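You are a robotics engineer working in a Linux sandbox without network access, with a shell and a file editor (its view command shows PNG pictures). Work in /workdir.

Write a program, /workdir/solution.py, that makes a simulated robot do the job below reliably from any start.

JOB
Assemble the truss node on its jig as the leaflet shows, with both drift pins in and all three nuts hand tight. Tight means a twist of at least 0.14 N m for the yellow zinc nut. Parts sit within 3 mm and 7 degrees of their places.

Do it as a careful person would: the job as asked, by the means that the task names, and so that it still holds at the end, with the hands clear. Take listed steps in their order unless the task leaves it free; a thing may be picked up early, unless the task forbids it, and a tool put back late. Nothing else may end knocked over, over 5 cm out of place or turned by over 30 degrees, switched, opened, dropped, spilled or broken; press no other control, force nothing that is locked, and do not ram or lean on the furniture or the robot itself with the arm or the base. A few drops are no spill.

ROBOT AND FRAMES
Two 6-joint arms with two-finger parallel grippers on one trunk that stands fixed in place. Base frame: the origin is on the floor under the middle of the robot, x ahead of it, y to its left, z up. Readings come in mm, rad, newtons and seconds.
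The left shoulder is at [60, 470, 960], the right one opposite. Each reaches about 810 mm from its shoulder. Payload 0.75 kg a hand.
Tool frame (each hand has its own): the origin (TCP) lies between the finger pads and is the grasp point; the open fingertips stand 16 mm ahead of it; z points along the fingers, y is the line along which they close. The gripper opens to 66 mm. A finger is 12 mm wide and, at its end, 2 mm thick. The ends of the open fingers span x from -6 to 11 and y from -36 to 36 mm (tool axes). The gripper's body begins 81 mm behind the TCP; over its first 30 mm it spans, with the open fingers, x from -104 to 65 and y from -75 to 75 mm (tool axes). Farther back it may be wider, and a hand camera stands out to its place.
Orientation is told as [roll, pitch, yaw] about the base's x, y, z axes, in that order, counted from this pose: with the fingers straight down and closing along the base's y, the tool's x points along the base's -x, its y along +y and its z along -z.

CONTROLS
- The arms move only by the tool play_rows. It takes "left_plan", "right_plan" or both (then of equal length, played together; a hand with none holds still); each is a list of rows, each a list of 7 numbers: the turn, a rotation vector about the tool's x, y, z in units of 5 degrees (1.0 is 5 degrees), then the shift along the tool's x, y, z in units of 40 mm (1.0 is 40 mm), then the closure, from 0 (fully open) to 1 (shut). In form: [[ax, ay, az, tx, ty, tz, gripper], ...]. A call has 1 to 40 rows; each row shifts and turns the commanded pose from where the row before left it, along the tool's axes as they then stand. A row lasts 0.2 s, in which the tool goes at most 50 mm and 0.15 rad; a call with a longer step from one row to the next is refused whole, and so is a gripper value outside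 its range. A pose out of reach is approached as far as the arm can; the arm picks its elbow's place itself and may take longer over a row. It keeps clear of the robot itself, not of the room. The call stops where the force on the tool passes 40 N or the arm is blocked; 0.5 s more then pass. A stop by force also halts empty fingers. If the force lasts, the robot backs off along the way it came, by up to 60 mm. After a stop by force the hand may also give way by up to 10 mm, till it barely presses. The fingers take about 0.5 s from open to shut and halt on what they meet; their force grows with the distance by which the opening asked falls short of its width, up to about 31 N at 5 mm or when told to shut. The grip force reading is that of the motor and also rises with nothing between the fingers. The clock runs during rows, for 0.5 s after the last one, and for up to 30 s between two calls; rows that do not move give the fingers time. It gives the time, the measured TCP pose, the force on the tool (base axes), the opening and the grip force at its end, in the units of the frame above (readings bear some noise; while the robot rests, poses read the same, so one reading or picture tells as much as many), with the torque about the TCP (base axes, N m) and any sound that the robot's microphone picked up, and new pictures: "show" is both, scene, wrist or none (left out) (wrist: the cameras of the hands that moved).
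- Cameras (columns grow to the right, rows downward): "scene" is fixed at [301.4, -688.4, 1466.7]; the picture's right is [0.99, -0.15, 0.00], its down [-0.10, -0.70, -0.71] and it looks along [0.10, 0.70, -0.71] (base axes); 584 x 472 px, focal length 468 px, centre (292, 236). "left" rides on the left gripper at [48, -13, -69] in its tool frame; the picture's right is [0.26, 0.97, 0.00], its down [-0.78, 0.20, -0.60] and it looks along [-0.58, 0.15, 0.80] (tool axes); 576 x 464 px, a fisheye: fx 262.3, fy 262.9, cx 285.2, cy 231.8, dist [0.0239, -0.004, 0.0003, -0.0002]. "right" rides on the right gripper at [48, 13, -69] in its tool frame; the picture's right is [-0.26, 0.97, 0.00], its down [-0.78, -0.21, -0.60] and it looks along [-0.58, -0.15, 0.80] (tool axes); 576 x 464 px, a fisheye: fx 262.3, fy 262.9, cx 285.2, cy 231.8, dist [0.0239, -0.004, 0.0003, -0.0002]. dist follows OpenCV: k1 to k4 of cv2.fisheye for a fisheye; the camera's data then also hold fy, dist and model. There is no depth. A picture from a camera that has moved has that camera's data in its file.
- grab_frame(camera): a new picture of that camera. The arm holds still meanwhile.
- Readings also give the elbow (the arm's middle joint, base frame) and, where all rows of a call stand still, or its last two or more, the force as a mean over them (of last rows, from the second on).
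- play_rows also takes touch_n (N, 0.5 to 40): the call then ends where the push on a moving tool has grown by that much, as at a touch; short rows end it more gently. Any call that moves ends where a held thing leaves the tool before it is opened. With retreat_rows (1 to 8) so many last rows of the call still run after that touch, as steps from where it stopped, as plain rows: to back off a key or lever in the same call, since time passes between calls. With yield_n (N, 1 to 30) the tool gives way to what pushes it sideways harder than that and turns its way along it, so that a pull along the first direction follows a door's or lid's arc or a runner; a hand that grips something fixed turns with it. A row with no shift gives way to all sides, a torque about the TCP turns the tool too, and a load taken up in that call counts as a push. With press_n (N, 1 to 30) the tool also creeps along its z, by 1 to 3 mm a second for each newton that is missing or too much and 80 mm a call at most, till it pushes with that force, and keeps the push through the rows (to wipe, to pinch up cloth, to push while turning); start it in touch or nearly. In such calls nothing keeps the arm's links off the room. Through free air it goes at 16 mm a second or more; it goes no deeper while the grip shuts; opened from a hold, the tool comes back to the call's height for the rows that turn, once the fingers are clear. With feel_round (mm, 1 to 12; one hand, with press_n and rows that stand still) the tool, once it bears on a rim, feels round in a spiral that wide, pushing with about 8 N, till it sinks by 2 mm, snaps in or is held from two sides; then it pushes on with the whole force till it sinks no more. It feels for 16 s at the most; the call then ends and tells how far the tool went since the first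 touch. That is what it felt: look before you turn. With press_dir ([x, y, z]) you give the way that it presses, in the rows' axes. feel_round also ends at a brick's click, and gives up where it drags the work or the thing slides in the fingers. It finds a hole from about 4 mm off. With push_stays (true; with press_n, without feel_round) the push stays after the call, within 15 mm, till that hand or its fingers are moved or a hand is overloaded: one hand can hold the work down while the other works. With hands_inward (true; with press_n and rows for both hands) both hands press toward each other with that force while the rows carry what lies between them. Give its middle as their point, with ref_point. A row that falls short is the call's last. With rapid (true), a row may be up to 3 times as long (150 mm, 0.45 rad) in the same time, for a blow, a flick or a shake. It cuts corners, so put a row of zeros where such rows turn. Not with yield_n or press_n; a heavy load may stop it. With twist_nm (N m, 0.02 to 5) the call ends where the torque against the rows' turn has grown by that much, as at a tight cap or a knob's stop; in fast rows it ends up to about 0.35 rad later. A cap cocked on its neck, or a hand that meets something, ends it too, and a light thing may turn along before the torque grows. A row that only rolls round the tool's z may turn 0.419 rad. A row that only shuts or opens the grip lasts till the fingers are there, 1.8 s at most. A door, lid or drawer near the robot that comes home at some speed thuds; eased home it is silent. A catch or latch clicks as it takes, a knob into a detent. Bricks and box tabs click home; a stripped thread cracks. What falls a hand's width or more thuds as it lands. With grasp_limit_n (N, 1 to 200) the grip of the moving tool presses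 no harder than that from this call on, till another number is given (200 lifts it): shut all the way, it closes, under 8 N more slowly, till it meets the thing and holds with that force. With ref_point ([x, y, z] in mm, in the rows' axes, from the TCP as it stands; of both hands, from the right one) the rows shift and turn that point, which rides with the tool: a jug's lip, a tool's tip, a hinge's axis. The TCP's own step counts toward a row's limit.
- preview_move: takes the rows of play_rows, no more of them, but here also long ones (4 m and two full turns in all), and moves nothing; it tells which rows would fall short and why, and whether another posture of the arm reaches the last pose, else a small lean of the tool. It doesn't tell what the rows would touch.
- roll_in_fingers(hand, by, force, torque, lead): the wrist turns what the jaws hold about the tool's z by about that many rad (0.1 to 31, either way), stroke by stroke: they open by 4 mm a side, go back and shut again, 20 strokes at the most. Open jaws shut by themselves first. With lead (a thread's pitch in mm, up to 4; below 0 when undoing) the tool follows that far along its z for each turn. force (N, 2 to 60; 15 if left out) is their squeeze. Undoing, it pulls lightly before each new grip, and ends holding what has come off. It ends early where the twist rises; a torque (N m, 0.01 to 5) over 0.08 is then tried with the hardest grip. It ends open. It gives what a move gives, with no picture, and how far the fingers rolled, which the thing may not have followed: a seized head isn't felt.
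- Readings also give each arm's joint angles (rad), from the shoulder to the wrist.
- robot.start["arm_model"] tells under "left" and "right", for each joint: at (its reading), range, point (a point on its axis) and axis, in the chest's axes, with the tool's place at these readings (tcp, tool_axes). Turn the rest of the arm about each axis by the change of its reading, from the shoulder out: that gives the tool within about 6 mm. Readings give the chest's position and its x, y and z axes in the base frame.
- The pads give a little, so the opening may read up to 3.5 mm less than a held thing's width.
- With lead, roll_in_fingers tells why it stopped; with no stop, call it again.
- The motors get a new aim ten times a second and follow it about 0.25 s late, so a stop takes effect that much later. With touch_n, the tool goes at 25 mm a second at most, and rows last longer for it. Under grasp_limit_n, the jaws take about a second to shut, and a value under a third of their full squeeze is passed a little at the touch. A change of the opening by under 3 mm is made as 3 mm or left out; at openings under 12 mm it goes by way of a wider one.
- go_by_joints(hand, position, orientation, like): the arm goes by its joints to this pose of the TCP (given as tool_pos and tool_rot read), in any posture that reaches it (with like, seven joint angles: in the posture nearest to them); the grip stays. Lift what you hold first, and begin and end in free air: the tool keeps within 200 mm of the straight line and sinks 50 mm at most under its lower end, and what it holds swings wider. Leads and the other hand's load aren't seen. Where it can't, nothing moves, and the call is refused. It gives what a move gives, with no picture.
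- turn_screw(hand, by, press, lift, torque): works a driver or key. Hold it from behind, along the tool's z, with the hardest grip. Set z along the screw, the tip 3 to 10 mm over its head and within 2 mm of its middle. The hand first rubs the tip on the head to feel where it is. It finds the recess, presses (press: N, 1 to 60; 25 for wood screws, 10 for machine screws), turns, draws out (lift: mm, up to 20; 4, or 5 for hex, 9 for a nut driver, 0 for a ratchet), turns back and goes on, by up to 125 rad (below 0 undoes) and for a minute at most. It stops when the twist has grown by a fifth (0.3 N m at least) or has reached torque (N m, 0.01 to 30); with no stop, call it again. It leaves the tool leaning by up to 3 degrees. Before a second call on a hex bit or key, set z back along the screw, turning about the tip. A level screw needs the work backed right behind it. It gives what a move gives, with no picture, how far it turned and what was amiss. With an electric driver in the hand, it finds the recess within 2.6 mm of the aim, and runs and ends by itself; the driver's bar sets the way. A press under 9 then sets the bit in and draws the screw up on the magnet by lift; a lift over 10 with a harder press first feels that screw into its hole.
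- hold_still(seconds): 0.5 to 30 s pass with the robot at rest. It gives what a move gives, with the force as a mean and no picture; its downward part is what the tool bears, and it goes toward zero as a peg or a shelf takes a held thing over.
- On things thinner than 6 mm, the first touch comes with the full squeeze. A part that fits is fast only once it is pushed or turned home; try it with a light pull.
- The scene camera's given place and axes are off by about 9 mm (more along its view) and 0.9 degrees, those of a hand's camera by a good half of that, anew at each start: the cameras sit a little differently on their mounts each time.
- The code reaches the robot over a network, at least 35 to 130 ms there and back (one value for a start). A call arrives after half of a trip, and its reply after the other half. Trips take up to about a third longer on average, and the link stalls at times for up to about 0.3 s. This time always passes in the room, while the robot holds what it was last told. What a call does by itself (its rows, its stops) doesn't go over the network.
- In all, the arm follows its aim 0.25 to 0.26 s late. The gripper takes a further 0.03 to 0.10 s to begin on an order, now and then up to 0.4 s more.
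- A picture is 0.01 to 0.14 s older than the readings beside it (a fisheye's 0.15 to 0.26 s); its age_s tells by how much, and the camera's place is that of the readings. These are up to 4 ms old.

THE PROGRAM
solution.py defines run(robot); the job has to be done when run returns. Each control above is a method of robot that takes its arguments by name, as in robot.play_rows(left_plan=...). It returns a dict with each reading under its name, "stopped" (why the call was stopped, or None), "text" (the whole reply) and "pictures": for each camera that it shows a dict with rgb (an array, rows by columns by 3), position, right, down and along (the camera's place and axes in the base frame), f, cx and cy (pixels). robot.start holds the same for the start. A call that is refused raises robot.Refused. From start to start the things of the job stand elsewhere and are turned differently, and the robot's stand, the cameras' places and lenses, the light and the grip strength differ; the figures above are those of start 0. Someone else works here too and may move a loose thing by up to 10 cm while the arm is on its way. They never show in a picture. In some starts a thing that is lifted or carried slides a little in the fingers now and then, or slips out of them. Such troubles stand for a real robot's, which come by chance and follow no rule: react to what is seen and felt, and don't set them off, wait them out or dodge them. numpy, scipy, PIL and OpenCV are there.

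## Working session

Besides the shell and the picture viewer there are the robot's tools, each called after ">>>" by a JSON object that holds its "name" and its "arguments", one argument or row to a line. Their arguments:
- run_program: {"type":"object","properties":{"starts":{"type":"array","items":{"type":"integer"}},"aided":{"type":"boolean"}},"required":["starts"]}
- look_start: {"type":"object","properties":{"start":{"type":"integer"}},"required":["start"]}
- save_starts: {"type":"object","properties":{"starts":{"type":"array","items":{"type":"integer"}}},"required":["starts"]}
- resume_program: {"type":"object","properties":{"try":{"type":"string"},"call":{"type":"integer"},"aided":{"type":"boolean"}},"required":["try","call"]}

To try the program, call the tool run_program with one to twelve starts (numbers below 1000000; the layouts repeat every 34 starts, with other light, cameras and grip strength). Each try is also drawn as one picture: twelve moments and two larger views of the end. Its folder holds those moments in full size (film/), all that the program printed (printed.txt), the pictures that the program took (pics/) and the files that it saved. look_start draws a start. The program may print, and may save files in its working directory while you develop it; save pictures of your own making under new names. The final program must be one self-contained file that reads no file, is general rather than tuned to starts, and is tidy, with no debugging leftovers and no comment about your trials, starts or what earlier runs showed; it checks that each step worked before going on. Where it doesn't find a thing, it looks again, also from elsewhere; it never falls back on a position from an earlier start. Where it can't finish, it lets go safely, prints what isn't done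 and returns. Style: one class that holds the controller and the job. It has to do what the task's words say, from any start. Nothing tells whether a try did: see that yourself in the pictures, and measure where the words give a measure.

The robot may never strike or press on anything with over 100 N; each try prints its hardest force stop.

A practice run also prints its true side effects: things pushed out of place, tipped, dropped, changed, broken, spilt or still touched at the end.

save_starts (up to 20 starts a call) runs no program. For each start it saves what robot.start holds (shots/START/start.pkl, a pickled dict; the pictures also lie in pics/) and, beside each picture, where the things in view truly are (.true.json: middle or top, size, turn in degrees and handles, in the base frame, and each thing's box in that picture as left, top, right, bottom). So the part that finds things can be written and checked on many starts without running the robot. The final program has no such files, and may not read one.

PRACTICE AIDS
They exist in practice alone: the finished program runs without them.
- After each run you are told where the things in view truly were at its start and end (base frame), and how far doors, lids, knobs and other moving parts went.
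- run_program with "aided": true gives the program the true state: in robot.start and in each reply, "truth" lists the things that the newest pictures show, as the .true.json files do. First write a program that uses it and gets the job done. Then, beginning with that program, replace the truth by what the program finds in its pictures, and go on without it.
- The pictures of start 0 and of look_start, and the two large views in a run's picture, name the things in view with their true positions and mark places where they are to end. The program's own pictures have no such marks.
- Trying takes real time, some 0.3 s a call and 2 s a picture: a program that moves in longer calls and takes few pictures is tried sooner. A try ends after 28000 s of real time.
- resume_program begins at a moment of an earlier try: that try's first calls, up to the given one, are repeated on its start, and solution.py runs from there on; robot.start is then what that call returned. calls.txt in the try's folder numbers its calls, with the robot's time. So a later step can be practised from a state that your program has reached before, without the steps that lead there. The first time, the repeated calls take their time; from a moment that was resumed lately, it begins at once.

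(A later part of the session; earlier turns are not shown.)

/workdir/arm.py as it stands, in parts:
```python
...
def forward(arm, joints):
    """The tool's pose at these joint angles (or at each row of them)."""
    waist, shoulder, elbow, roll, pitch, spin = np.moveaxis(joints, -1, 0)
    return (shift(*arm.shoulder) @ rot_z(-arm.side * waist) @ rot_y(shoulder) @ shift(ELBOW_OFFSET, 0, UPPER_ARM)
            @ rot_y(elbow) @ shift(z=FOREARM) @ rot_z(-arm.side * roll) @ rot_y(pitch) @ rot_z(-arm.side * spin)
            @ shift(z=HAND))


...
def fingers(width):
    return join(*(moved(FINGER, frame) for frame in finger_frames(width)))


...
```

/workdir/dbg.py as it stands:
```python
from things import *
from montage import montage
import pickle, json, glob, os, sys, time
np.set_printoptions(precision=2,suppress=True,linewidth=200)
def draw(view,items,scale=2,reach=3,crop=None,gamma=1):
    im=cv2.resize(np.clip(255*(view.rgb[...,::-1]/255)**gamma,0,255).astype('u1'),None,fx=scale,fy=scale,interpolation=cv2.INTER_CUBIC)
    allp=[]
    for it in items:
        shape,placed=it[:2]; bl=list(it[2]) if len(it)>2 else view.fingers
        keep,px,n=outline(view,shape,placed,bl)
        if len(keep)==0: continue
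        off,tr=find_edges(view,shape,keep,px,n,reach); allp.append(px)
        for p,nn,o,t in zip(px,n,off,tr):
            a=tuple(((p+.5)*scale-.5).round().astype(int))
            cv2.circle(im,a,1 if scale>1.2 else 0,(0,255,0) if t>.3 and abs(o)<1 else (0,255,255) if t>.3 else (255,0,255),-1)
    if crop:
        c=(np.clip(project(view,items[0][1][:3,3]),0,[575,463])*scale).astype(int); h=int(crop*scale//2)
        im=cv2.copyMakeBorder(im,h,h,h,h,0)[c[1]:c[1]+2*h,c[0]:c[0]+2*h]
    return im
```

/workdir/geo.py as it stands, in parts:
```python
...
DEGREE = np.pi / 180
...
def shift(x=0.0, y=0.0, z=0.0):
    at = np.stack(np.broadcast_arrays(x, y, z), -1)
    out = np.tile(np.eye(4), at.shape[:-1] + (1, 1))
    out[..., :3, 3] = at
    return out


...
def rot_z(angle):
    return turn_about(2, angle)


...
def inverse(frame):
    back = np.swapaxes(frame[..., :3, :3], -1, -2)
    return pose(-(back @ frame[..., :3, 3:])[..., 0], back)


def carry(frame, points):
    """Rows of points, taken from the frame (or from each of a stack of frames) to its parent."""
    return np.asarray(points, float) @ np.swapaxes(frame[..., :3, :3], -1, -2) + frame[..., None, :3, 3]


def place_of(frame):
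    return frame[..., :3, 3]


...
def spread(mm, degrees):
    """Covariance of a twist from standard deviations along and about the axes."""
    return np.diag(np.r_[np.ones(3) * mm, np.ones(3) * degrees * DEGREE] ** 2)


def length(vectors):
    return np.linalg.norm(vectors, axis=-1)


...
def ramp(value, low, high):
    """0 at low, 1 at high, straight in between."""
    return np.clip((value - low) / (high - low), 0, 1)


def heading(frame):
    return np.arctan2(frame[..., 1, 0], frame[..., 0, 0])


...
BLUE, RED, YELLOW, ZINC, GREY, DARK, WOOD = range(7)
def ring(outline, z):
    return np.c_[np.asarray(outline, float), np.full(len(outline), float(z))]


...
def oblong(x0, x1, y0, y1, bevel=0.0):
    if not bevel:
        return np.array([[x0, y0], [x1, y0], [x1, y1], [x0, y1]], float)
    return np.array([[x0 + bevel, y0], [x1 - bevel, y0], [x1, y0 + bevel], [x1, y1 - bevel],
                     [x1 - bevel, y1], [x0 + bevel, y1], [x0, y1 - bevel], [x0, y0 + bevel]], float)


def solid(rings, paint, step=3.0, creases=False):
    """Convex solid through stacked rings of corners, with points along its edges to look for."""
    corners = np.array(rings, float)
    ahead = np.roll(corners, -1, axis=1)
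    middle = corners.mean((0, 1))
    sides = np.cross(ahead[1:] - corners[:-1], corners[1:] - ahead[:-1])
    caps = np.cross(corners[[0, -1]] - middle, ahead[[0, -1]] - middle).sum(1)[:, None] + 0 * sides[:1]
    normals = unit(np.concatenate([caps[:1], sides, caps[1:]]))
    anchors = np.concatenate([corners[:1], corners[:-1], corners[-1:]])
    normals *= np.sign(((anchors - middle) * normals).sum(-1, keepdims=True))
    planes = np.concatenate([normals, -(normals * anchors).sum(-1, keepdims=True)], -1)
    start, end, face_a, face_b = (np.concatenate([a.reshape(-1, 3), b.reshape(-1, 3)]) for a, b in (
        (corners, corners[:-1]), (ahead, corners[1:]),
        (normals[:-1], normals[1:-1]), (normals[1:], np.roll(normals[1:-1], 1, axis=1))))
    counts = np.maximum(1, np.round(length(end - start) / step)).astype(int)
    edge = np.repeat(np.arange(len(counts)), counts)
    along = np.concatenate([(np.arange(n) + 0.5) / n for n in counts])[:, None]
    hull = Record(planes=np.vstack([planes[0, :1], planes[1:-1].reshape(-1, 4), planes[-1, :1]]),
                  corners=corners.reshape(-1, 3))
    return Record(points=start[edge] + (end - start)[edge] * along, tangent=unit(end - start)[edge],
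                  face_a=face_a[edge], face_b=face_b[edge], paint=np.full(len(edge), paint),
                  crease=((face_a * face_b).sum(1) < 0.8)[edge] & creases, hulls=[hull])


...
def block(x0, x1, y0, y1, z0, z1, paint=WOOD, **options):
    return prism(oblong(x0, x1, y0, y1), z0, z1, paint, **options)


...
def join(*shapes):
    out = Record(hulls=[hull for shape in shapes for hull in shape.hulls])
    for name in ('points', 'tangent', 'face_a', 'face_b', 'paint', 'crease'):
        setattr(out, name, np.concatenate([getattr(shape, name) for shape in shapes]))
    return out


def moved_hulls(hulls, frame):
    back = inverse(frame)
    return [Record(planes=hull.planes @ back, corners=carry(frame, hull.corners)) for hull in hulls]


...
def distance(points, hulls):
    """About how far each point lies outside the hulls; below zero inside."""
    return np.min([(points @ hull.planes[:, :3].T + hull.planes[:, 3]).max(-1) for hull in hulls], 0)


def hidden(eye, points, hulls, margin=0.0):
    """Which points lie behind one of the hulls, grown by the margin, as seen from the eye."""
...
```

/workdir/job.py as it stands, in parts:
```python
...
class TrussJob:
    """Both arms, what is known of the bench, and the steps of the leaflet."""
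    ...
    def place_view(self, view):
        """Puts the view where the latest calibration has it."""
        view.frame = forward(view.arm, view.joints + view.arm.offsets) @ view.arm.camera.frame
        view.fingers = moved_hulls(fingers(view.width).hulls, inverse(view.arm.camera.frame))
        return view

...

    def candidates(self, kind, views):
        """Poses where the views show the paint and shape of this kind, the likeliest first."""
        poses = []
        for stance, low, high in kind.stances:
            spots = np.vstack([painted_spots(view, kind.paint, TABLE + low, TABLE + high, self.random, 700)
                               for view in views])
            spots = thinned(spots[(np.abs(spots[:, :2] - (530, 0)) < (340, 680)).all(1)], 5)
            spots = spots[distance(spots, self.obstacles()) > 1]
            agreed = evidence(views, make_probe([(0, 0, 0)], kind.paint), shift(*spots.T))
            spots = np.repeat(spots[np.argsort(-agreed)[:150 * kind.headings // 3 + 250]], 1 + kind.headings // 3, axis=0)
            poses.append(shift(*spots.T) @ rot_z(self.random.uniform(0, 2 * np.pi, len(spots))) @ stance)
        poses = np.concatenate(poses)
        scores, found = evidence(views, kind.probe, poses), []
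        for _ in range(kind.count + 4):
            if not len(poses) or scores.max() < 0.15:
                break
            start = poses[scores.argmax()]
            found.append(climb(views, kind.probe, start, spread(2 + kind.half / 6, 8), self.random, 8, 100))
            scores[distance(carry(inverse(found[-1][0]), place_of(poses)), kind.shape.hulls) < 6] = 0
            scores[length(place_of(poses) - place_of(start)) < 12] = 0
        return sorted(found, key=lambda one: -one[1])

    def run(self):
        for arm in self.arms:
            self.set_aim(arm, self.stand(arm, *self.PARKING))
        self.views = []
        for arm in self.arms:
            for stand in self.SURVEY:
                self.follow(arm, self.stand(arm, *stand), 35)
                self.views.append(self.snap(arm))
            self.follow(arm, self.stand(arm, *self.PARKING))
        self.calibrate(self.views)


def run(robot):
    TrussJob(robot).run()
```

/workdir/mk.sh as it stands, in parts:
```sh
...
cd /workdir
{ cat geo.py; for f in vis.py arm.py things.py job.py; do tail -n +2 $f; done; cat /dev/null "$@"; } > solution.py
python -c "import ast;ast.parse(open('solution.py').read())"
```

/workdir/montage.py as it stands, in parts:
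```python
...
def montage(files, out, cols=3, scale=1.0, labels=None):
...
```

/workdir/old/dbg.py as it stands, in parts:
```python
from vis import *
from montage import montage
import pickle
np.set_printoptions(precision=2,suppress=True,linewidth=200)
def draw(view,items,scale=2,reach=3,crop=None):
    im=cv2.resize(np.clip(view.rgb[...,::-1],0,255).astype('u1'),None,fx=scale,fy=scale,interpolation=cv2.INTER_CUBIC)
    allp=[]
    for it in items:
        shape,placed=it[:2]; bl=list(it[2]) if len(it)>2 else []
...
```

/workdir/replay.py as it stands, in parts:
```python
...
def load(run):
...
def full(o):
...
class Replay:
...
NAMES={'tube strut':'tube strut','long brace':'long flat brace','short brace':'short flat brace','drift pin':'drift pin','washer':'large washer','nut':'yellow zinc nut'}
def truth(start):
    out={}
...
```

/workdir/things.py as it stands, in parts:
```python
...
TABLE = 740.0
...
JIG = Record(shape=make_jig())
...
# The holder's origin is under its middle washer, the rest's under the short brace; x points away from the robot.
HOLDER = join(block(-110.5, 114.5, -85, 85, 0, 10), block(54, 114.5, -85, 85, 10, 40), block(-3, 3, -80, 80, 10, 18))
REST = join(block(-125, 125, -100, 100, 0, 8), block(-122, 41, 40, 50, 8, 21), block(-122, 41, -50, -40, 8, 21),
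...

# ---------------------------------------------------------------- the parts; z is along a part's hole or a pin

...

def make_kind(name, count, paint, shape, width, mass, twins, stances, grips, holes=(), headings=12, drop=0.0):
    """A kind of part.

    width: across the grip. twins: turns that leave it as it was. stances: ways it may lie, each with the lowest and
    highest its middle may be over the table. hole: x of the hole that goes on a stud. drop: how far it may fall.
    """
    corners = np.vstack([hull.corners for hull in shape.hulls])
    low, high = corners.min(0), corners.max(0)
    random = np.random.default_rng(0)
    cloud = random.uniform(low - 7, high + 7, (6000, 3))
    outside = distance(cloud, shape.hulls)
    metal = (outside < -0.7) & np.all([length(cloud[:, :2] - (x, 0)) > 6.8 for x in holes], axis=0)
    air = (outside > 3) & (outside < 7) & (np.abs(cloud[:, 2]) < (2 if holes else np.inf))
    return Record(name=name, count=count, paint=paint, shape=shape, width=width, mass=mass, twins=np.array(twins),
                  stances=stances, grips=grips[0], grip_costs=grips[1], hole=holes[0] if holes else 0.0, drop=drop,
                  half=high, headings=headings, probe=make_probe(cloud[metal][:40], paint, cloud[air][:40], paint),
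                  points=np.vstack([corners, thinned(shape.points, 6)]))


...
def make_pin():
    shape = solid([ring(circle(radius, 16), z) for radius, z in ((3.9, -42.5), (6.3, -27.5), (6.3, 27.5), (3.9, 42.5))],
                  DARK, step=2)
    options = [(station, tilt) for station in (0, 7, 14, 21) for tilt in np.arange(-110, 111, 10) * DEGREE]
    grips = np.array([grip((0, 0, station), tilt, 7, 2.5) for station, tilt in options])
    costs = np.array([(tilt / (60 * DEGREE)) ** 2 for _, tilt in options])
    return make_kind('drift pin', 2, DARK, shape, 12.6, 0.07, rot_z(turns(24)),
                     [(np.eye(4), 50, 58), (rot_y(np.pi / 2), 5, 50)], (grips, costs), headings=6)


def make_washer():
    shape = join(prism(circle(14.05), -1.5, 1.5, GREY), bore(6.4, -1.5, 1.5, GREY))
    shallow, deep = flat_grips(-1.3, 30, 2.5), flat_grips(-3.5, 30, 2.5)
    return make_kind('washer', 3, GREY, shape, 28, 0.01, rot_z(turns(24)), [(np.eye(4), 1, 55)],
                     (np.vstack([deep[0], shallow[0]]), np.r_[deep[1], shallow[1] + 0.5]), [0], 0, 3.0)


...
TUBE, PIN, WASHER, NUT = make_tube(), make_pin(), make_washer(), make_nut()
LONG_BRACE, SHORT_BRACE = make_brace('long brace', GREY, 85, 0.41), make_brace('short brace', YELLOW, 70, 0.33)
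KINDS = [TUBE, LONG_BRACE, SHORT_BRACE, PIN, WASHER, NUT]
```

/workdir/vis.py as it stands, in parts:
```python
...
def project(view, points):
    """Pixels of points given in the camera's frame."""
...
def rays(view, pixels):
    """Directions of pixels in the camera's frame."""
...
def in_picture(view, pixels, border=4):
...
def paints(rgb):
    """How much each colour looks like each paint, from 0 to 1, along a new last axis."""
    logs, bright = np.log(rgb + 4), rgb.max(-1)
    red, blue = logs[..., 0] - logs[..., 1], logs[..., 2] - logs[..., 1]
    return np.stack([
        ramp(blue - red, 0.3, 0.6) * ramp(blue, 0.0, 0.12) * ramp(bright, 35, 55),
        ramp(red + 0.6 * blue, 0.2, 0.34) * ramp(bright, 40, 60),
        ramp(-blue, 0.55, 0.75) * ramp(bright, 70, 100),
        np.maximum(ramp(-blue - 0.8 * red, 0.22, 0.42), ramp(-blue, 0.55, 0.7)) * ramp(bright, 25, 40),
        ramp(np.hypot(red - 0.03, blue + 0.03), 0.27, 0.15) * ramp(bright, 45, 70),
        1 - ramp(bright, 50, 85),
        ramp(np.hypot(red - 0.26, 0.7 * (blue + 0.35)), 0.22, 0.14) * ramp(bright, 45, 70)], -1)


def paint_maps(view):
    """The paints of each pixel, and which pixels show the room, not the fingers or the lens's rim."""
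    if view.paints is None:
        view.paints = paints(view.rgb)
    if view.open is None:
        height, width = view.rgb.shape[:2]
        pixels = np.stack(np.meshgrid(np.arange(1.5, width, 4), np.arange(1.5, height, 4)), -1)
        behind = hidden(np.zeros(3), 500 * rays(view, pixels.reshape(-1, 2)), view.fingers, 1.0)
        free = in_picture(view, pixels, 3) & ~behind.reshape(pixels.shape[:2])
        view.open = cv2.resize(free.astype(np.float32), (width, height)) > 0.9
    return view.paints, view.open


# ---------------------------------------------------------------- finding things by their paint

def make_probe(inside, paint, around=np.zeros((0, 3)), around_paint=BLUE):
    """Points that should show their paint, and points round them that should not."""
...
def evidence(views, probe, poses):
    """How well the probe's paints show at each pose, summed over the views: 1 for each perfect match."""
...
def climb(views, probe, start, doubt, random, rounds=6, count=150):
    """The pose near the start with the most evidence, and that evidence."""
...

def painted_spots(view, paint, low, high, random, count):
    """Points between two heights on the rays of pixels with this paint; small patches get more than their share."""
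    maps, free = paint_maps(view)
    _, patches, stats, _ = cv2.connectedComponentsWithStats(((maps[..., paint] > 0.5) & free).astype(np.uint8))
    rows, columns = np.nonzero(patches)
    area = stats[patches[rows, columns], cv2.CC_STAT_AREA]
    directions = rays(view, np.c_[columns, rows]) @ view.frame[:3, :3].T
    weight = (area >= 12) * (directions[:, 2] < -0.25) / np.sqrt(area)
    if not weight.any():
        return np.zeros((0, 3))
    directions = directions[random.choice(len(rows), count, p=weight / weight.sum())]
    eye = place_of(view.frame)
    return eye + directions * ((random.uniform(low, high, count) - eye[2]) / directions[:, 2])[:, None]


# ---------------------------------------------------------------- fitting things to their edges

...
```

```bash
cd /workdir; cat > tmp/s2.py <<'E'
from replay import *
for st in [4,7,11,14,15,16,25,26,27,28,29,31]:
    j=TrussJob(Replay(load(f'runs/010_start{st}'))); j.run()
    j.robot=None
    for v in j.views: j.place_view(v); v.paints=None
    pickle.dump(j,open(f'tmp/j{st}.pkl','wb'))
    print(st,place_of(j.jig.frame),'%.2f'%(heading(j.jig.frame)/DEGREE))
E
python tmp/s2.py; cat > tmp/s3.py <<'E'
from replay import *
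col=np.array([[255,0,0],[0,0,255],[0,255,255],[0,255,0],[255,255,255],[255,0,255],[40,80,120]],float)
ims=[]
for st,i in[(4,4),(4,5),(7,4),(7,7),(28,5),(16,4),(25,4),(31,7)]:
    j=pickle.load(open(f'tmp/j{st}.pkl','rb')); v=[v for v in j.views if v.arm.name=='right' and abs(place_of(forward(v.arm,v.joints))[:2]-np.array(j.SURVEY[i-4][:2])*(1,-1)).max()<20][0]
    m,f=paint_maps(v); ims+=[v.rgb[...,::-1].astype('u1')[:330],np.clip(m@col,0,255).astype('u1')[:330]]
montage(ims,'tmp/m.png',4,0.8)
E
python tmp/s3.py
```

```text
4 [360.28  77.56 740.04] -0.11
7 [359.87 -21.77 740.05] -0.34
11 [410.09 132.73 740.03] 0.20
14 [410.8   79.79 740.04] 0.24
15 [409.52 -68.24 740.03] 0.29
16 [365.79  83.61 740.1 ] 0.73
25 [412.77  29.59 740.03] -0.11
26 [356.96 -23.28 740.01] -0.57
27 [360.71  77.47 740.03] -0.30
28 [ 355.87 -119.92  740.02] -0.28
29 [363.59  28.63 740.03] -0.07
31 [411.22  34.45 740.01] 0.56
```

View /workdir/tmp/m.png

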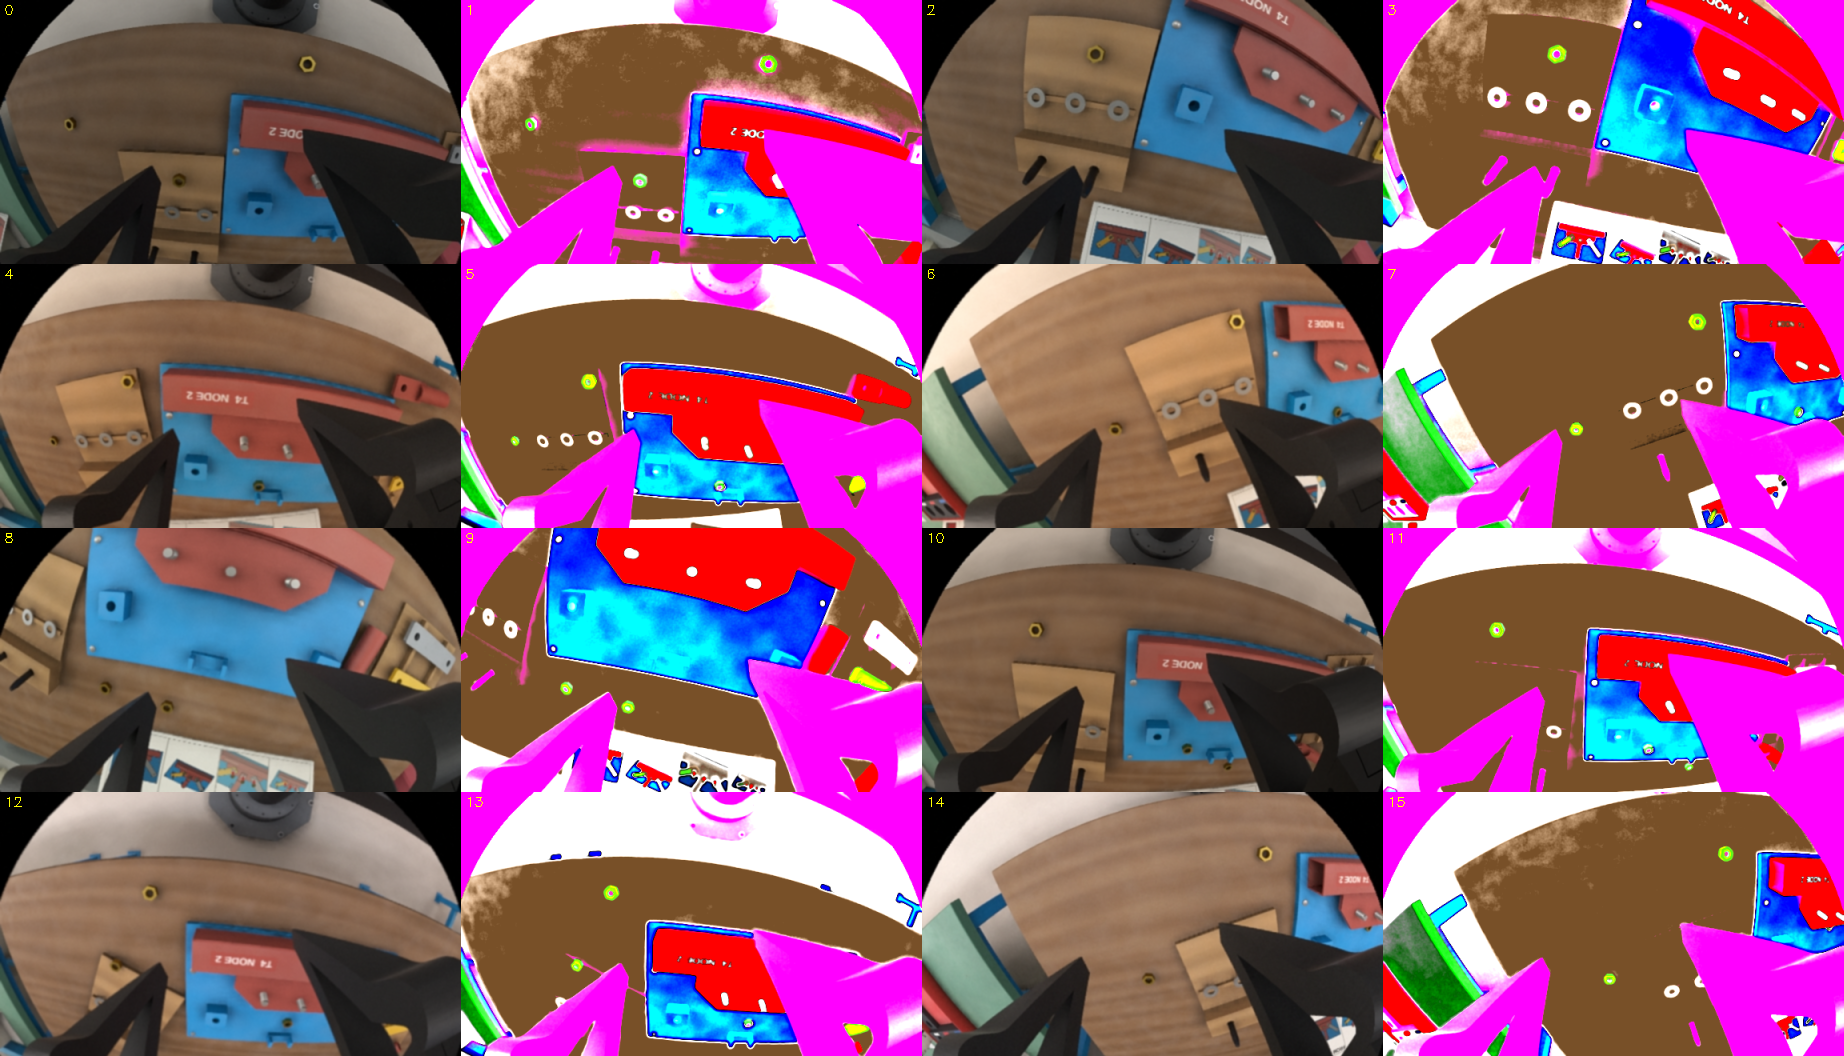

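```bash
cd /workdir; python - <<'E'
s=open('geo.py').read()
s=s.replace("""                  corners=corners.reshape(-1, 3))""","""                  corners=corners.reshape(-1, 3), paint=paint)""")
s=s.replace("corners=carry(frame, hull.corners)) for","corners=carry(frame, hull.corners), paint=hull.paint) for")
open('geo.py','w').write(s)
s=open('vis.py').read()
s=s.replace("np.maximum(ramp(-blue - 0.8 * red, 0.22, 0.42), ramp(-blue, 0.55, 0.7)) * ramp(bright, 25, 40),",
"np.maximum(ramp(-blue - 0.8 * np.maximum(red, -0.15), 0.22, 0.42), ramp(-blue, 0.55, 0.7)) * ramp(bright, 25, 40),")
a=s.index("def paint_maps"); b=s.index("# ---------------------------------------------------------------- finding things by")
s=s[:a]+'''def uncovered(view, hulls, margin):
    """Which pixels lie within the lens's rim and show none of these hulls, given in the camera's frame."""
    height, width = view.rgb.shape[:2]
    pixels = np.stack(np.meshgrid(np.arange(1.5, width, 4), np.arange(1.5, height, 4)), -1)
    behind = hidden(np.zeros(3), 2000 * rays(view, pixels.reshape(-1, 2)), hulls, margin)
    free = in_picture(view, pixels, 3) & ~behind.reshape(pixels.shape[:2])
    return cv2.resize(free.astype(np.float32), (width, height)) > 0.9


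def paint_maps(view):
    """The paints of each pixel, and which pixels count: not those of the fingers."""
    if view.paints is None:
        view.paints = paints(view.rgb)
    if view.open is None:
        view.open = uncovered(view, view.fingers, 1.0)
    return view.paints, view.open


def without(view, hulls, margin=2.0):
    """A copy of the view in which the pixels of these hulls, given in the base frame, don't count."""
    free = paint_maps(view)[1] & uncovered(view, moved_hulls(hulls, inverse(view.frame)), margin)
    return Record(**{**vars(view), 'open': free})


'''+s[b:]
a=s.index("def painted_spots"); b=s.index("# ---------------------------------------------------------------- fitting things")
s=s[:a]+'''def painted_spots(view, paint, low, high, area, count, random):
    """Points between two heights behind each patch of this paint that could be part of a thing of this area."""
    maps, free = paint_maps(view)
    _, _, stats, centres = cv2.connectedComponentsWithStats(((maps[..., paint] > 0.5) & free).astype(np.uint8))
    eye, sizes = place_of(view.frame), stats[1:, cv2.CC_STAT_AREA]
    dip = -(rays(view, centres[1:]) @ view.frame[2, :3])
    seen = sizes * ((eye[2] - low) / np.maximum(dip, 0.1) / view.focal[0]) ** 2
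    patches = np.repeat(1 + np.flatnonzero((dip > 0.3) & (sizes >= 12) & (seen > area / 12) & (seen < 4 * area)), count)
    pixels = centres[patches] + stats[patches, 2:4] * random.normal(0, 0.12, (len(patches), 2))
    directions = rays(view, pixels) @ view.frame[:3, :3].T
    return eye + directions * ((random.uniform(low, high, len(patches)) - eye[2]) / directions[:, 2])[:, None]


'''+s[b:]
open('vis.py','w').write(s)
s=open('things.py').read()
a=s.index("HOLDER = join"); b=s.index("# ---------------------------------------------------------------- the parts")
s=s[:a]+'''HOLDER = Record(shape=join(block(-110.5, 114.5, -85, 85, 0, 10), block(54, 114.5, -85, 85, 10, 40),
                           block(-3, 3, -80, 80, 10, 18)))
REST = Record(shape=join(block(-125, 125, -100, 100, 0, 8), block(-122, 41, 40, 50, 8, 21),
                         block(-122, 41, -50, -40, 8, 21), block(53, 122, -45, -35, 8, 21)))

# The leaflet leans back from its front edge, where its origin is.
LEAFLET = Record(
    shape=solid([ring(oblong(0, 195, -212, 212), 0), ring(oblong(132, 140, -212, 212), 268)], GREY, 20),
    probe=make_probe(
        [(z / 2, y, z) for z in (5, 20, 60, 130, 200) for y in np.linspace(-204, 204, 9)], GREY,
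        [(-10, y, 0) for y in np.linspace(-200, 200, 12)] + [(z / 2, y, z) for y in (-225, 225) for z in (3, 20, 60)],
        GREY))


'''+s[b:]
s=s.replace("holes=(), headings=12, drop=0.0):","holes=(), drop=0.0):").replace("half=high, headings=headings,","half=high, area=4 * np.sort(high)[1:].prod(),")
s=s.replace("(grips, costs), headings=6)","(grips, costs))").replace("[0], 0, 3.0)","[0], 3.0)").replace("[0], 0)","[0])")
open('things.py','w').write(s)
s=open('job.py').read()
a=s.index("    def candidates"); b=s.index("    def run(self)")
s=s[:a]+'''    def find_leaflet(self, views):
        x, y, yaw = self.random.uniform((560, -300, -0.5), (850, 300, 0.5), (3000, 3)).T
        poses = shift(x, y, TABLE) @ rot_z(yaw)
        start = poses[evidence(views, LEAFLET.probe, poses).argmax()]
        frame, score = climb(views, LEAFLET.probe, start, spread((12, 25, 0.01), (0.01, 0.01, 4)), self.random)
        self.furniture.append(Record(kind=LEAFLET, frame=frame, score=score))

    def candidates(self, kind, views):
        """Poses where the views show the paint and shape of this kind, the likeliest first."""
        obstacles, poses, found = self.obstacles(), [], []
        alike = [hull for hull in obstacles if hull.paint == kind.paint or (hull.paint, kind.paint) == (YELLOW, ZINC)]
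        views = [without(self.place_view(view), alike) for view in views]
        for stance, low, high in kind.stances:
            count = 20 if kind.half.max() < 20 else 120
            spots = np.vstack([painted_spots(view, kind.paint, TABLE + low, TABLE + high, kind.area, count, self.random)
                               for view in views])
            spots = spots[(np.abs(spots[:, :2] - (500, 0)) < (370, 700)).all(1) & (distance(spots, obstacles) > -3)]
            poses.append(shift(*spots.T) @ rot_z(self.random.uniform(0, 2 * np.pi, len(spots))) @ stance)
        poses = np.concatenate(poses)
        scores = evidence(views, kind.probe, poses)
        while len(found) < kind.count + 3 and scores.max(initial=0) > 0.15:
            start = poses[scores.argmax()]
            found.append(climb(views, kind.probe, start, spread(2 + kind.half / 8, 8), self.random, 8, 100))
            scores[distance(carry(inverse(found[-1][0]), place_of(poses)), kind.shape.hulls) < 8] = 0
            scores[length(place_of(poses) - place_of(start)) < 12] = 0
        return sorted(found, key=lambda one: -one[1])

'''+s[b:]
open('job.py','w').write(s)
E
python tmp/s2.py >/dev/null; cat > tmp/s1.py <<'E'
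from replay import *
for st in map(int,sys.argv[1:]):
    j=pickle.load(open(f'tmp/j{st}.pkl','rb')); V=j.views; T=truth(st); j.find_leaflet(V); f=j.furniture[0]
    print('==',st,'leaflet %.1f'%f.score,place_of(f.frame@shift(96)),'%.0f'%(heading(f.frame)/DEGREE),[(t['centre'],t['yaw']+90) for t in T if 'leaflet' in t['name']])
    for kind in KINDS:
        t0=time.time(); C=j.candidates(kind,V); tt=np.array([t['centre'] for t in T if t['name']==NAMES[kind.name]]).reshape(-1,3)
        print('  %-11s %.1fs'%(kind.name,time.time()-t0),len(tt),' '.join('%.1f:%s'%(sc,'%.1f'%length(tt-place_of(f)).min() if len(tt) and length(tt-place_of(f)).min()<25 else '(%d,%d,%d)'%tuple(place_of(f))) for f,sc in C[:kind.count+1]))
        if kind is SHORT_BRACE: j.parts.append(Record(kind=kind,frame=C[0][0],known=True,arm=None))
E
python tmp/s1.py 4 7 11 14 15 16 > tmp/o1 & python tmp/s1.py 25 26 27 28 29 31 > tmp/o2; wait; cat tmp/o1 tmp/o2
```

```text
== 4 leaflet 3.4 [817.64  36.18 740.04] -4 []
  tube strut  0.5s 1 2.7:7.4 2.6:(593,243,761)
  long brace  1.5s 1 2.0:8.6 1.9:3.3
  short brace 0.4s 1 2.0:1.7 2.0:6.8
  drift pin   2.4s 2 2.5:11.9 1.7:11.2 1.0:17.2
  washer      1.2s 3 3.0:3.9 3.0:4.1 2.9:3.9 2.1:13.8
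  nut         0.5s 3 3.0:3.4 2.0:3.1 2.0:3.6 1.3:13.4
== 7 leaflet 3.5 [755.92 -70.21 740.01] 11 []
  tube strut  0.5s 1 2.6:6.1 2.5:18.0
  long brace  1.4s 1 3.0:4.3 2.6:10.7
  short brace 0.3s 1 2.8:4.1 2.8:3.8
  drift pin   1.4s 2 1.5:12.3 1.4:7.1 0.8:(162,-69,750)
  washer      1.2s 3 3.5:3.9 3.3:4.9 3.1:5.7 2.8:4.3
  nut         0.4s 3 3.0:3.1 2.8:3.3 2.7:4.5 2.5:1.8
== 11 leaflet 3.1 [843.27 137.78 740.02] -3 [([839.0, 137.0, 873.0], -2.0)]
  tube strut  0.7s 1 2.8:(678,339,762) 2.7:(672,335,772)
  long brace  1.2s 1 3.0:2.9 2.6:10.1
  short brace 0.5s 1 3.4:5.2 2.9:10.0
  drift pin   2.2s 2 2.6:14.6 2.3:16.2 1.5:12.7
  washer      1.0s 3 3.4:3.5 2.9:3.6 2.4:3.6 2.2:3.6
  nut         0.5s 3 4.1:3.0 3.0:2.6 2.6:2.7 2.1:7.5
== 14 leaflet 3.5 [845.49 132.32 739.99] -7 []
  tube strut  0.6s 1 2.7:(742,10,799) 2.6:(669,462,760)
  long brace  1.4s 1 2.0:4.0 1.9:6.6
  short brace 0.3s 1 3.0:3.7 2.9:2.0
  drift pin   1.9s 2 1.6:14.7 1.5:8.7 1.1:(635,453,754)
  washer      1.5s 3 3.0:2.3 2.7:5.6 2.0:2.7 2.0:2.1
  nut         0.5s 3 3.6:1.9 3.4:2.2 3.0:2.9 3.0:5.8
== 15 leaflet 3.3 [ 847.97 -182.6   740.01] 4 []
  tube strut  0.6s 1 2.9:11.3 2.7:(684,438,778)
  long brace  1.6s 1 2.5:13.0 2.4:7.9
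  short brace 0.3s 1 2.8:10.1 2.5:15.3
  drift pin   2.0s 2 2.1:8.2 1.9:10.5 1.9:11.3
  washer      1.3s 3 4.0:2.8 3.5:4.6 3.4:8.1 3.0:3.3
  nut         0.4s 3 2.8:3.7 2.5:2.1 2.0:5.0 1.9:8.3
== 16 leaflet 3.4 [811.05 165.24 739.99] 2 []
  tube strut  0.4s 1 2.7:(584,401,765) 2.3:(562,348,771)
  long brace  1.0s 1 2.0:5.9 1.9:8.3
  short brace 0.4s 1 2.0:3.0 2.0:5.7
  drift pin   1.5s 2 2.0:20.0 1.5:16.8 1.2:(612,-195,790)
  washer      0.7s 3 3.6:9.6 3.4:11.5 2.0:12.6 1.9:13.6
  nut         0.4s 3 3.9:9.9 3.7:8.7 3.1:7.1 2.9:10.2
== 25 leaflet 3.4 [866.65  26.31 740.01] 0 []
  tube strut  0.4s 1 2.8:1.8 2.8:1.7
  long brace  1.0s 1 2.7:11.3 2.7:3.4
  short brace 0.3s 1 2.9:4.0 2.9:6.3
  drift pin   2.2s 2 2.1:12.3 1.9:9.3 1.5:16.7
  washer      1.0s 3 3.3:2.3 3.2:3.2 2.6:3.2 2.6:5.7
  nut         0.4s 3 3.8:2.4 3.0:6.2 2.8:5.3 2.8:2.4
== 26 leaflet 3.3 [747.92  79.27 739.99] 11 [([749.0, 89.0, 873.0], 13.0)]
  tube strut  0.5s 1 3.6:6.3 3.2:(523,354,761)
  long brace  1.1s 1 2.0:5.2 1.7:21.2
  short brace 0.3s 1 2.4:6.1 2.3:12.1
  drift pin   2.4s 2 1.9:10.0 1.0:11.3 1.0:15.4
  washer      1.4s 3 2.5:5.4 2.2:8.3 2.2:7.9 2.0:8.4
  nut         0.5s 2 3.0:9.2 2.6:9.1 2.3:10.3 2.1:13.5
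== 27 leaflet 3.3 [734.77  10.58 740.02] 6 [([732.0, 18.0, 873.0], 8.0)]
  tube strut  0.4s 1 2.6:8.7 2.4:(669,-126,787)
  long brace  1.6s 1 2.6:3.9 2.5:7.9
  short brace 0.3s 1 3.0:4.6 2.1:18.3
  drift pin   1.0s 2 1.4:5.4 1.3:6.5 1.3:5.5
  washer      0.9s 3 4.0:3.2 4.0:3.0 3.9:4.2 3.7:4.2
  nut         0.9s 3 3.9:3.5 2.7:4.3 2.6:4.2 2.4:4.4
== 28 leaflet 3.4 [817.63 -68.69 740.04] -3 []
  tube strut  0.6s 1 2.9:(463,104,759) 2.2:(462,106,770)
  long brace  0.9s 1 2.9:8.2 2.6:13.3
  short brace 0.3s 1 2.2:4.1 2.1:10.9
  drift pin   1.8s 2 2.1:15.6 1.4:12.9 1.4:(459,80,751)
  washer      0.9s 3 3.5:4.9 3.0:5.8 3.0:6.9 3.0:4.9
  nut         0.4s 3 3.9:5.4 2.8:11.5 2.4:5.3 1.9:6.2
== 29 leaflet 3.5 [824.33 -46.49 740.  ] -3 []
  tube strut  0.9s 1 2.1:(635,184,759) 2.0:(732,-174,795)
  long brace  1.5s 1 2.5:7.3 2.4:7.2
  short brace 0.3s 1 2.9:5.9 2.7:8.7
  drift pin   1.0s 2 1.9:12.0 1.5:9.0 1.4:8.2
  washer      1.5s 3 3.8:5.7 3.6:4.8 3.4:7.0 3.2:4.4
  nut         0.5s 3 4.6:4.1 3.4:4.6 2.6:4.0 2.2:5.6
== 31 leaflet 2.2 [829.81 134.11 740.01] 7 []
  tube strut  1.0s 1 3.7:6.6 3.3:(543,423,772)
  long brace  1.4s 1 1.1:(487,247,744) 0.9:(357,-12,750)
  short brace 0.3s 1 2.7:4.0 2.6:9.1
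  drift pin   1.7s 2 1.7:11.5 0.9:10.0 0.8:(703,-218,784)
  washer      1.3s 3 3.0:6.9 3.0:7.6 2.8:9.0 2.3:7.9
  nut         0.8s 3 3.8:8.7 2.7:12.3 2.6:5.8 2.4:6.0
```

```bash
cd /workdir; cat > tmp/s3.py <<'E'
from replay import *
ims=[]
for st in(11,14,28,31):
    j=pickle.load(open(f'tmp/j{st}.pkl','rb')); j.find_leaflet(j.views)
    C=j.candidates(TUBE,j.views)
    for i in range(4):
        v=[v for v in j.views if v.arm.name=='left' and abs(place_of(forward(v.arm,v.joints))[:2]-np.array(j.SURVEY[i][:2])).max()<25][0]
        ims.append(draw(v,[(TUBE.shape,inverse(v.frame)@C[0][0])],1)[:360])
montage(ims,'tmp/m.png',4,0.8)
print(TUBE.probe.points.round())
E
python tmp/s3.py | tr -d '\n ' | head -c 1500
```

```text
[[19.12.2.][39.1.-9.][16.-9.-5.][68.-15.6.][-29.-19.-2.][14.-11.8.][78.-2.12.][-0.2.14.][56.-1.-13.][-37.5.3.][54.3.-10.][27.-12.10.][66.1.-7.][23.-0.-16.][30.-10.10.][-7.0.14.][58.-6.-8.][-24.-4.2.][37.4.16.][44.-3.4.][30.-7.-8.][50.3.-13.][38.8.5.][70.-9.-12.][56.5.-1.][68.7.-7.][22.-5.5.][34.5.11.][3.-2.-10.][-23.4.3.][-18.-11.-11.][-24.4.1.][10.-6.6.][16.-9.-9.][8.6.5.][18.1.16.][-10.15.0.][46.6.-8.][64.-10.0.][70.-3.-4.][-10.24.-0.][86.15.-1.][-14.25.-2.][63.21.0.][-79.25.1.][-84.-18.2.][86.8.-2.][65.20.-1.][-68.-25.1.][-33.-23.0.][63.23.-1.][-17.-25.-2.][-64.-27.-1.][-81.24.-2.][59.22.1.][-44.23.2.][-75.-24.2.][-28.-26.0.][86.-9.1.][86.-22.1.][23.21.-1.][-85.-2.0.][64.23.2.][55.-21.-2.][-11.23.2.][8.21.1.][26.-22.2.][76.21.-0.][-12.25.1.][-3.27.-0.][-10.-27.0.][87.-20.-2.][9.21.1.][-84.-20.-2.][66.-20.2.][-86.2.1.][14.-20.-1.][-73.-25.-1.][-19.24.2.][-78.-26.-1.]]
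```

View /workdir/tmp/m.png

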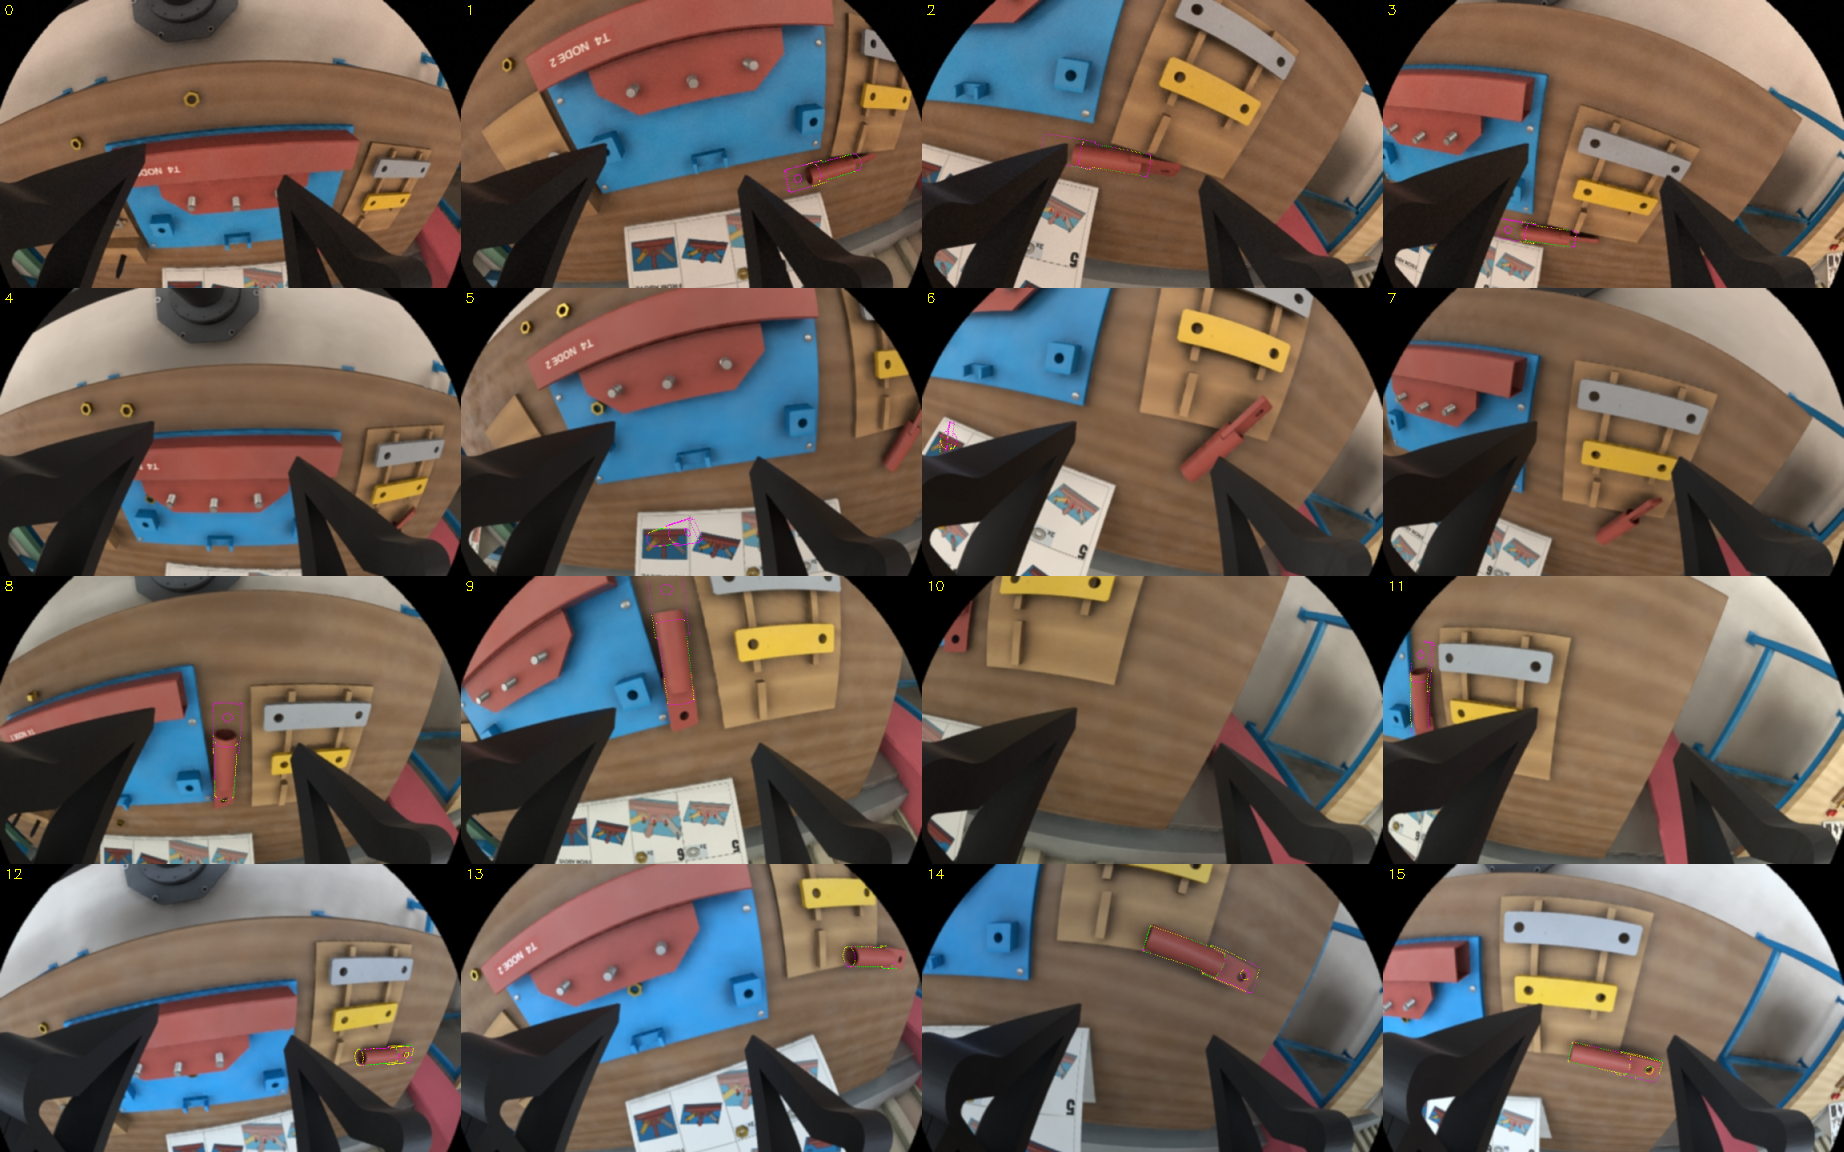

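```bash
cd /workdir; cat > tmp/s4.py <<'E'
from replay import *
def col(V,pts):
    out=[]
    for v in V:
        px=project(v,carry(inverse(v.frame),pts)); ok=in_picture(v,px,30); px=px[ok].astype(int); fr=paint_maps(v)[1]
        out.append(v.rgb[px[:,1],px[:,0]][fr[px[:,1],px[:,0]]])
    out=np.vstack(out)
    if not len(out): return np.full(3,np.nan)
    l=np.log(out+4); return np.array([np.median(l[:,0]-l[:,1]),np.median(l[:,2]-l[:,1]),np.median(l[:,1])])
R=[]
for st in [4,7,11,14,15,16,25,26,27,28,29,31]:
    j=pickle.load(open(f'tmp/j{st}.pkl','rb')); T=truth(st); P=JIG.probe
    for a in j.arms:
        V=[v for v in j.views if v.arm is a]; w=P.weight>0
        b=col(V,carry(j.jig.frame,P.points[w&(P.paint==BLUE)])); r=col(V,carry(j.jig.frame,P.points[w&(P.paint==RED)]))
        g=np.array([[x,y,740] for x in range(220,300,10) for y in range(-300,300,40)]); t=col(V,g)
        lb=[x['centre'] for x in T if 'long' in x['name']]; gr=col(V,np.array(lb[0])+j.random.uniform(-8,8,(30,3))*(1,1,0)) if a.side>0 and lb else np.full(3,np.nan)
        print(st,a.name[0],'blue',b,'red',r,'table',t,'grey',gr); R.append(np.r_[b,r,t,gr])
R=np.array(R); print(np.nanmean(R,0),np.nanstd(R,0))
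for name,m in(('b',R[:,0:3]),('r',R[:,3:6]),('br',(R[:,0:3]+R[:,3:6])/2)):
    print(name,np.nanstd(R-np.tile(m,4),0))
E
python tmp/s4.py
```

```text
4 l blue [-0.75  0.26  4.85] red [ 0.62 -0.15  4.38] table [ 0.27 -0.28  4.52] grey [ 0.04 -0.04  5.05]
4 r blue [-0.91  0.33  4.69] red [ 0.63 -0.09  4.13] table [ 0.21 -0.23  4.36] grey [nan nan nan]
7 l blue [-0.7   0.23  5.06] red [ 0.58 -0.17  4.72] table [ 0.27 -0.29  4.83] grey [ 0.05 -0.06  5.2 ]
7 r blue [-0.71  0.24  4.9 ] red [ 0.66 -0.17  4.48] table [ 0.3  -0.31  4.61] grey [nan nan nan]
11 l blue [-0.73  0.26  4.89] red [ 0.63 -0.15  4.49] table [ 0.14 -0.13  4.77] grey [ 0.06 -0.04  5.04]
11 r blue [-0.79  0.27  4.88] red [ 0.56 -0.13  4.71] table [ 0.13 -0.12  4.87] grey [nan nan nan]
14 l blue [-0.76  0.3   4.9 ] red [ 0.57 -0.12  4.5 ] table [ 0.08 -0.1   5.01] grey [ 0.02 -0.02  5.03]
14 r blue [-0.82  0.29  4.9 ] red [ 0.55 -0.12  4.63] table [ 0.09 -0.11  5.01] grey [nan nan nan]
15 l blue [-0.79  0.28  4.76] red [ 0.54 -0.13  4.51] table [ 0.08 -0.12  4.76] grey [ 0.02 -0.04  4.96]
15 r blue [-0.84  0.29  4.76] red [ 0.6  -0.13  4.36] table [ 0.07 -0.1   4.76] grey [nan nan nan]
16 l blue [-0.8   0.28  4.86] red [ 0.58 -0.14  4.44] table [ 0.25 -0.28  4.55] grey [ 0.01 -0.03  4.96]
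16 r blue [-0.81  0.28  4.85] red [ 0.63 -0.13  4.4 ] table [ 0.27 -0.28  4.5 ] grey [nan nan nan]
25 l blue [-0.78  0.31  4.84] red [ 0.59 -0.1   4.47] table [ 0.11 -0.09  4.72] grey [0.03 0.01 4.93]
25 r blue [-0.83  0.33  4.93] red [ 0.56 -0.07  4.56] table [ 0.09 -0.06  4.93] grey [nan nan nan]
26 l blue [-0.79  0.3   5.  ] red [ 0.55 -0.09  4.51] table [ 0.21 -0.24  4.65] grey [-0.03  0.01  5.11]
26 r blue [-0.82  0.32  4.88] red [ 0.62 -0.08  4.39] table [ 0.22 -0.23  4.52] grey [nan nan nan]
27 l blue [-0.74  0.24  5.09] red [ 0.57 -0.16  4.66] table [ 0.25 -0.3   4.74] grey [ 0.02 -0.05  5.19]
27 r blue [-0.86  0.29  5.14] red [ 0.6  -0.12  4.58] table [ 0.23 -0.26  4.77] grey [nan nan nan]
28 l blue [-0.79  0.29  4.99] red [ 0.56 -0.1   4.58] table [ 0.21 -0.26  4.62] grey [-0.03  0.    5.16]
28 r blue [-0.84  0.29  5.03] red [ 0.58 -0.11  4.6 ] table [ 0.22 -0.26  4.71] grey [nan nan nan]
29 l blue [-0.75  0.3   5.1 ] red [ 0.55 -0.09  4.69] table [ 0.23 -0.22  4.83] grey [0.01 0.01 5.19]
29 r blue [-0.78  0.3   5.02] red [ 0.62 -0.09  4.55] table [ 0.26 -0.23  4.69] grey [nan nan nan]
31 l blue [-0.87  0.37  5.07] red [ 0.45 -0.01  4.77] table [-0.    0.01  4.99] grey [-0.08  0.08  5.25]
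31 r blue [-0.82  0.32  5.02] red [ 0.52 -0.06  4.7 ] table [ 0.08 -0.05  5.01] grey [nan nan nan]
[-0.8   0.29  4.93  0.58 -0.11  4.53  0.18 -0.19  4.74  0.01 -0.01  5.09] [0.05 0.03 0.12 0.04 0.04 0.14 0.08 0.09 0.17 0.04 0.04 0.1 ]
b [0.   0.   0.   0.06 0.01 0.09 0.08 0.08 0.16 0.02 0.01 0.04]
r [0.06 0.01 0.09 0.   0.   0.   0.06 0.08 0.12 0.02 0.01 0.06]
br [0.03 0.01 0.05 0.03 0.01 0.05 0.07 0.08 0.13 0.02 0.01 0.04]
```

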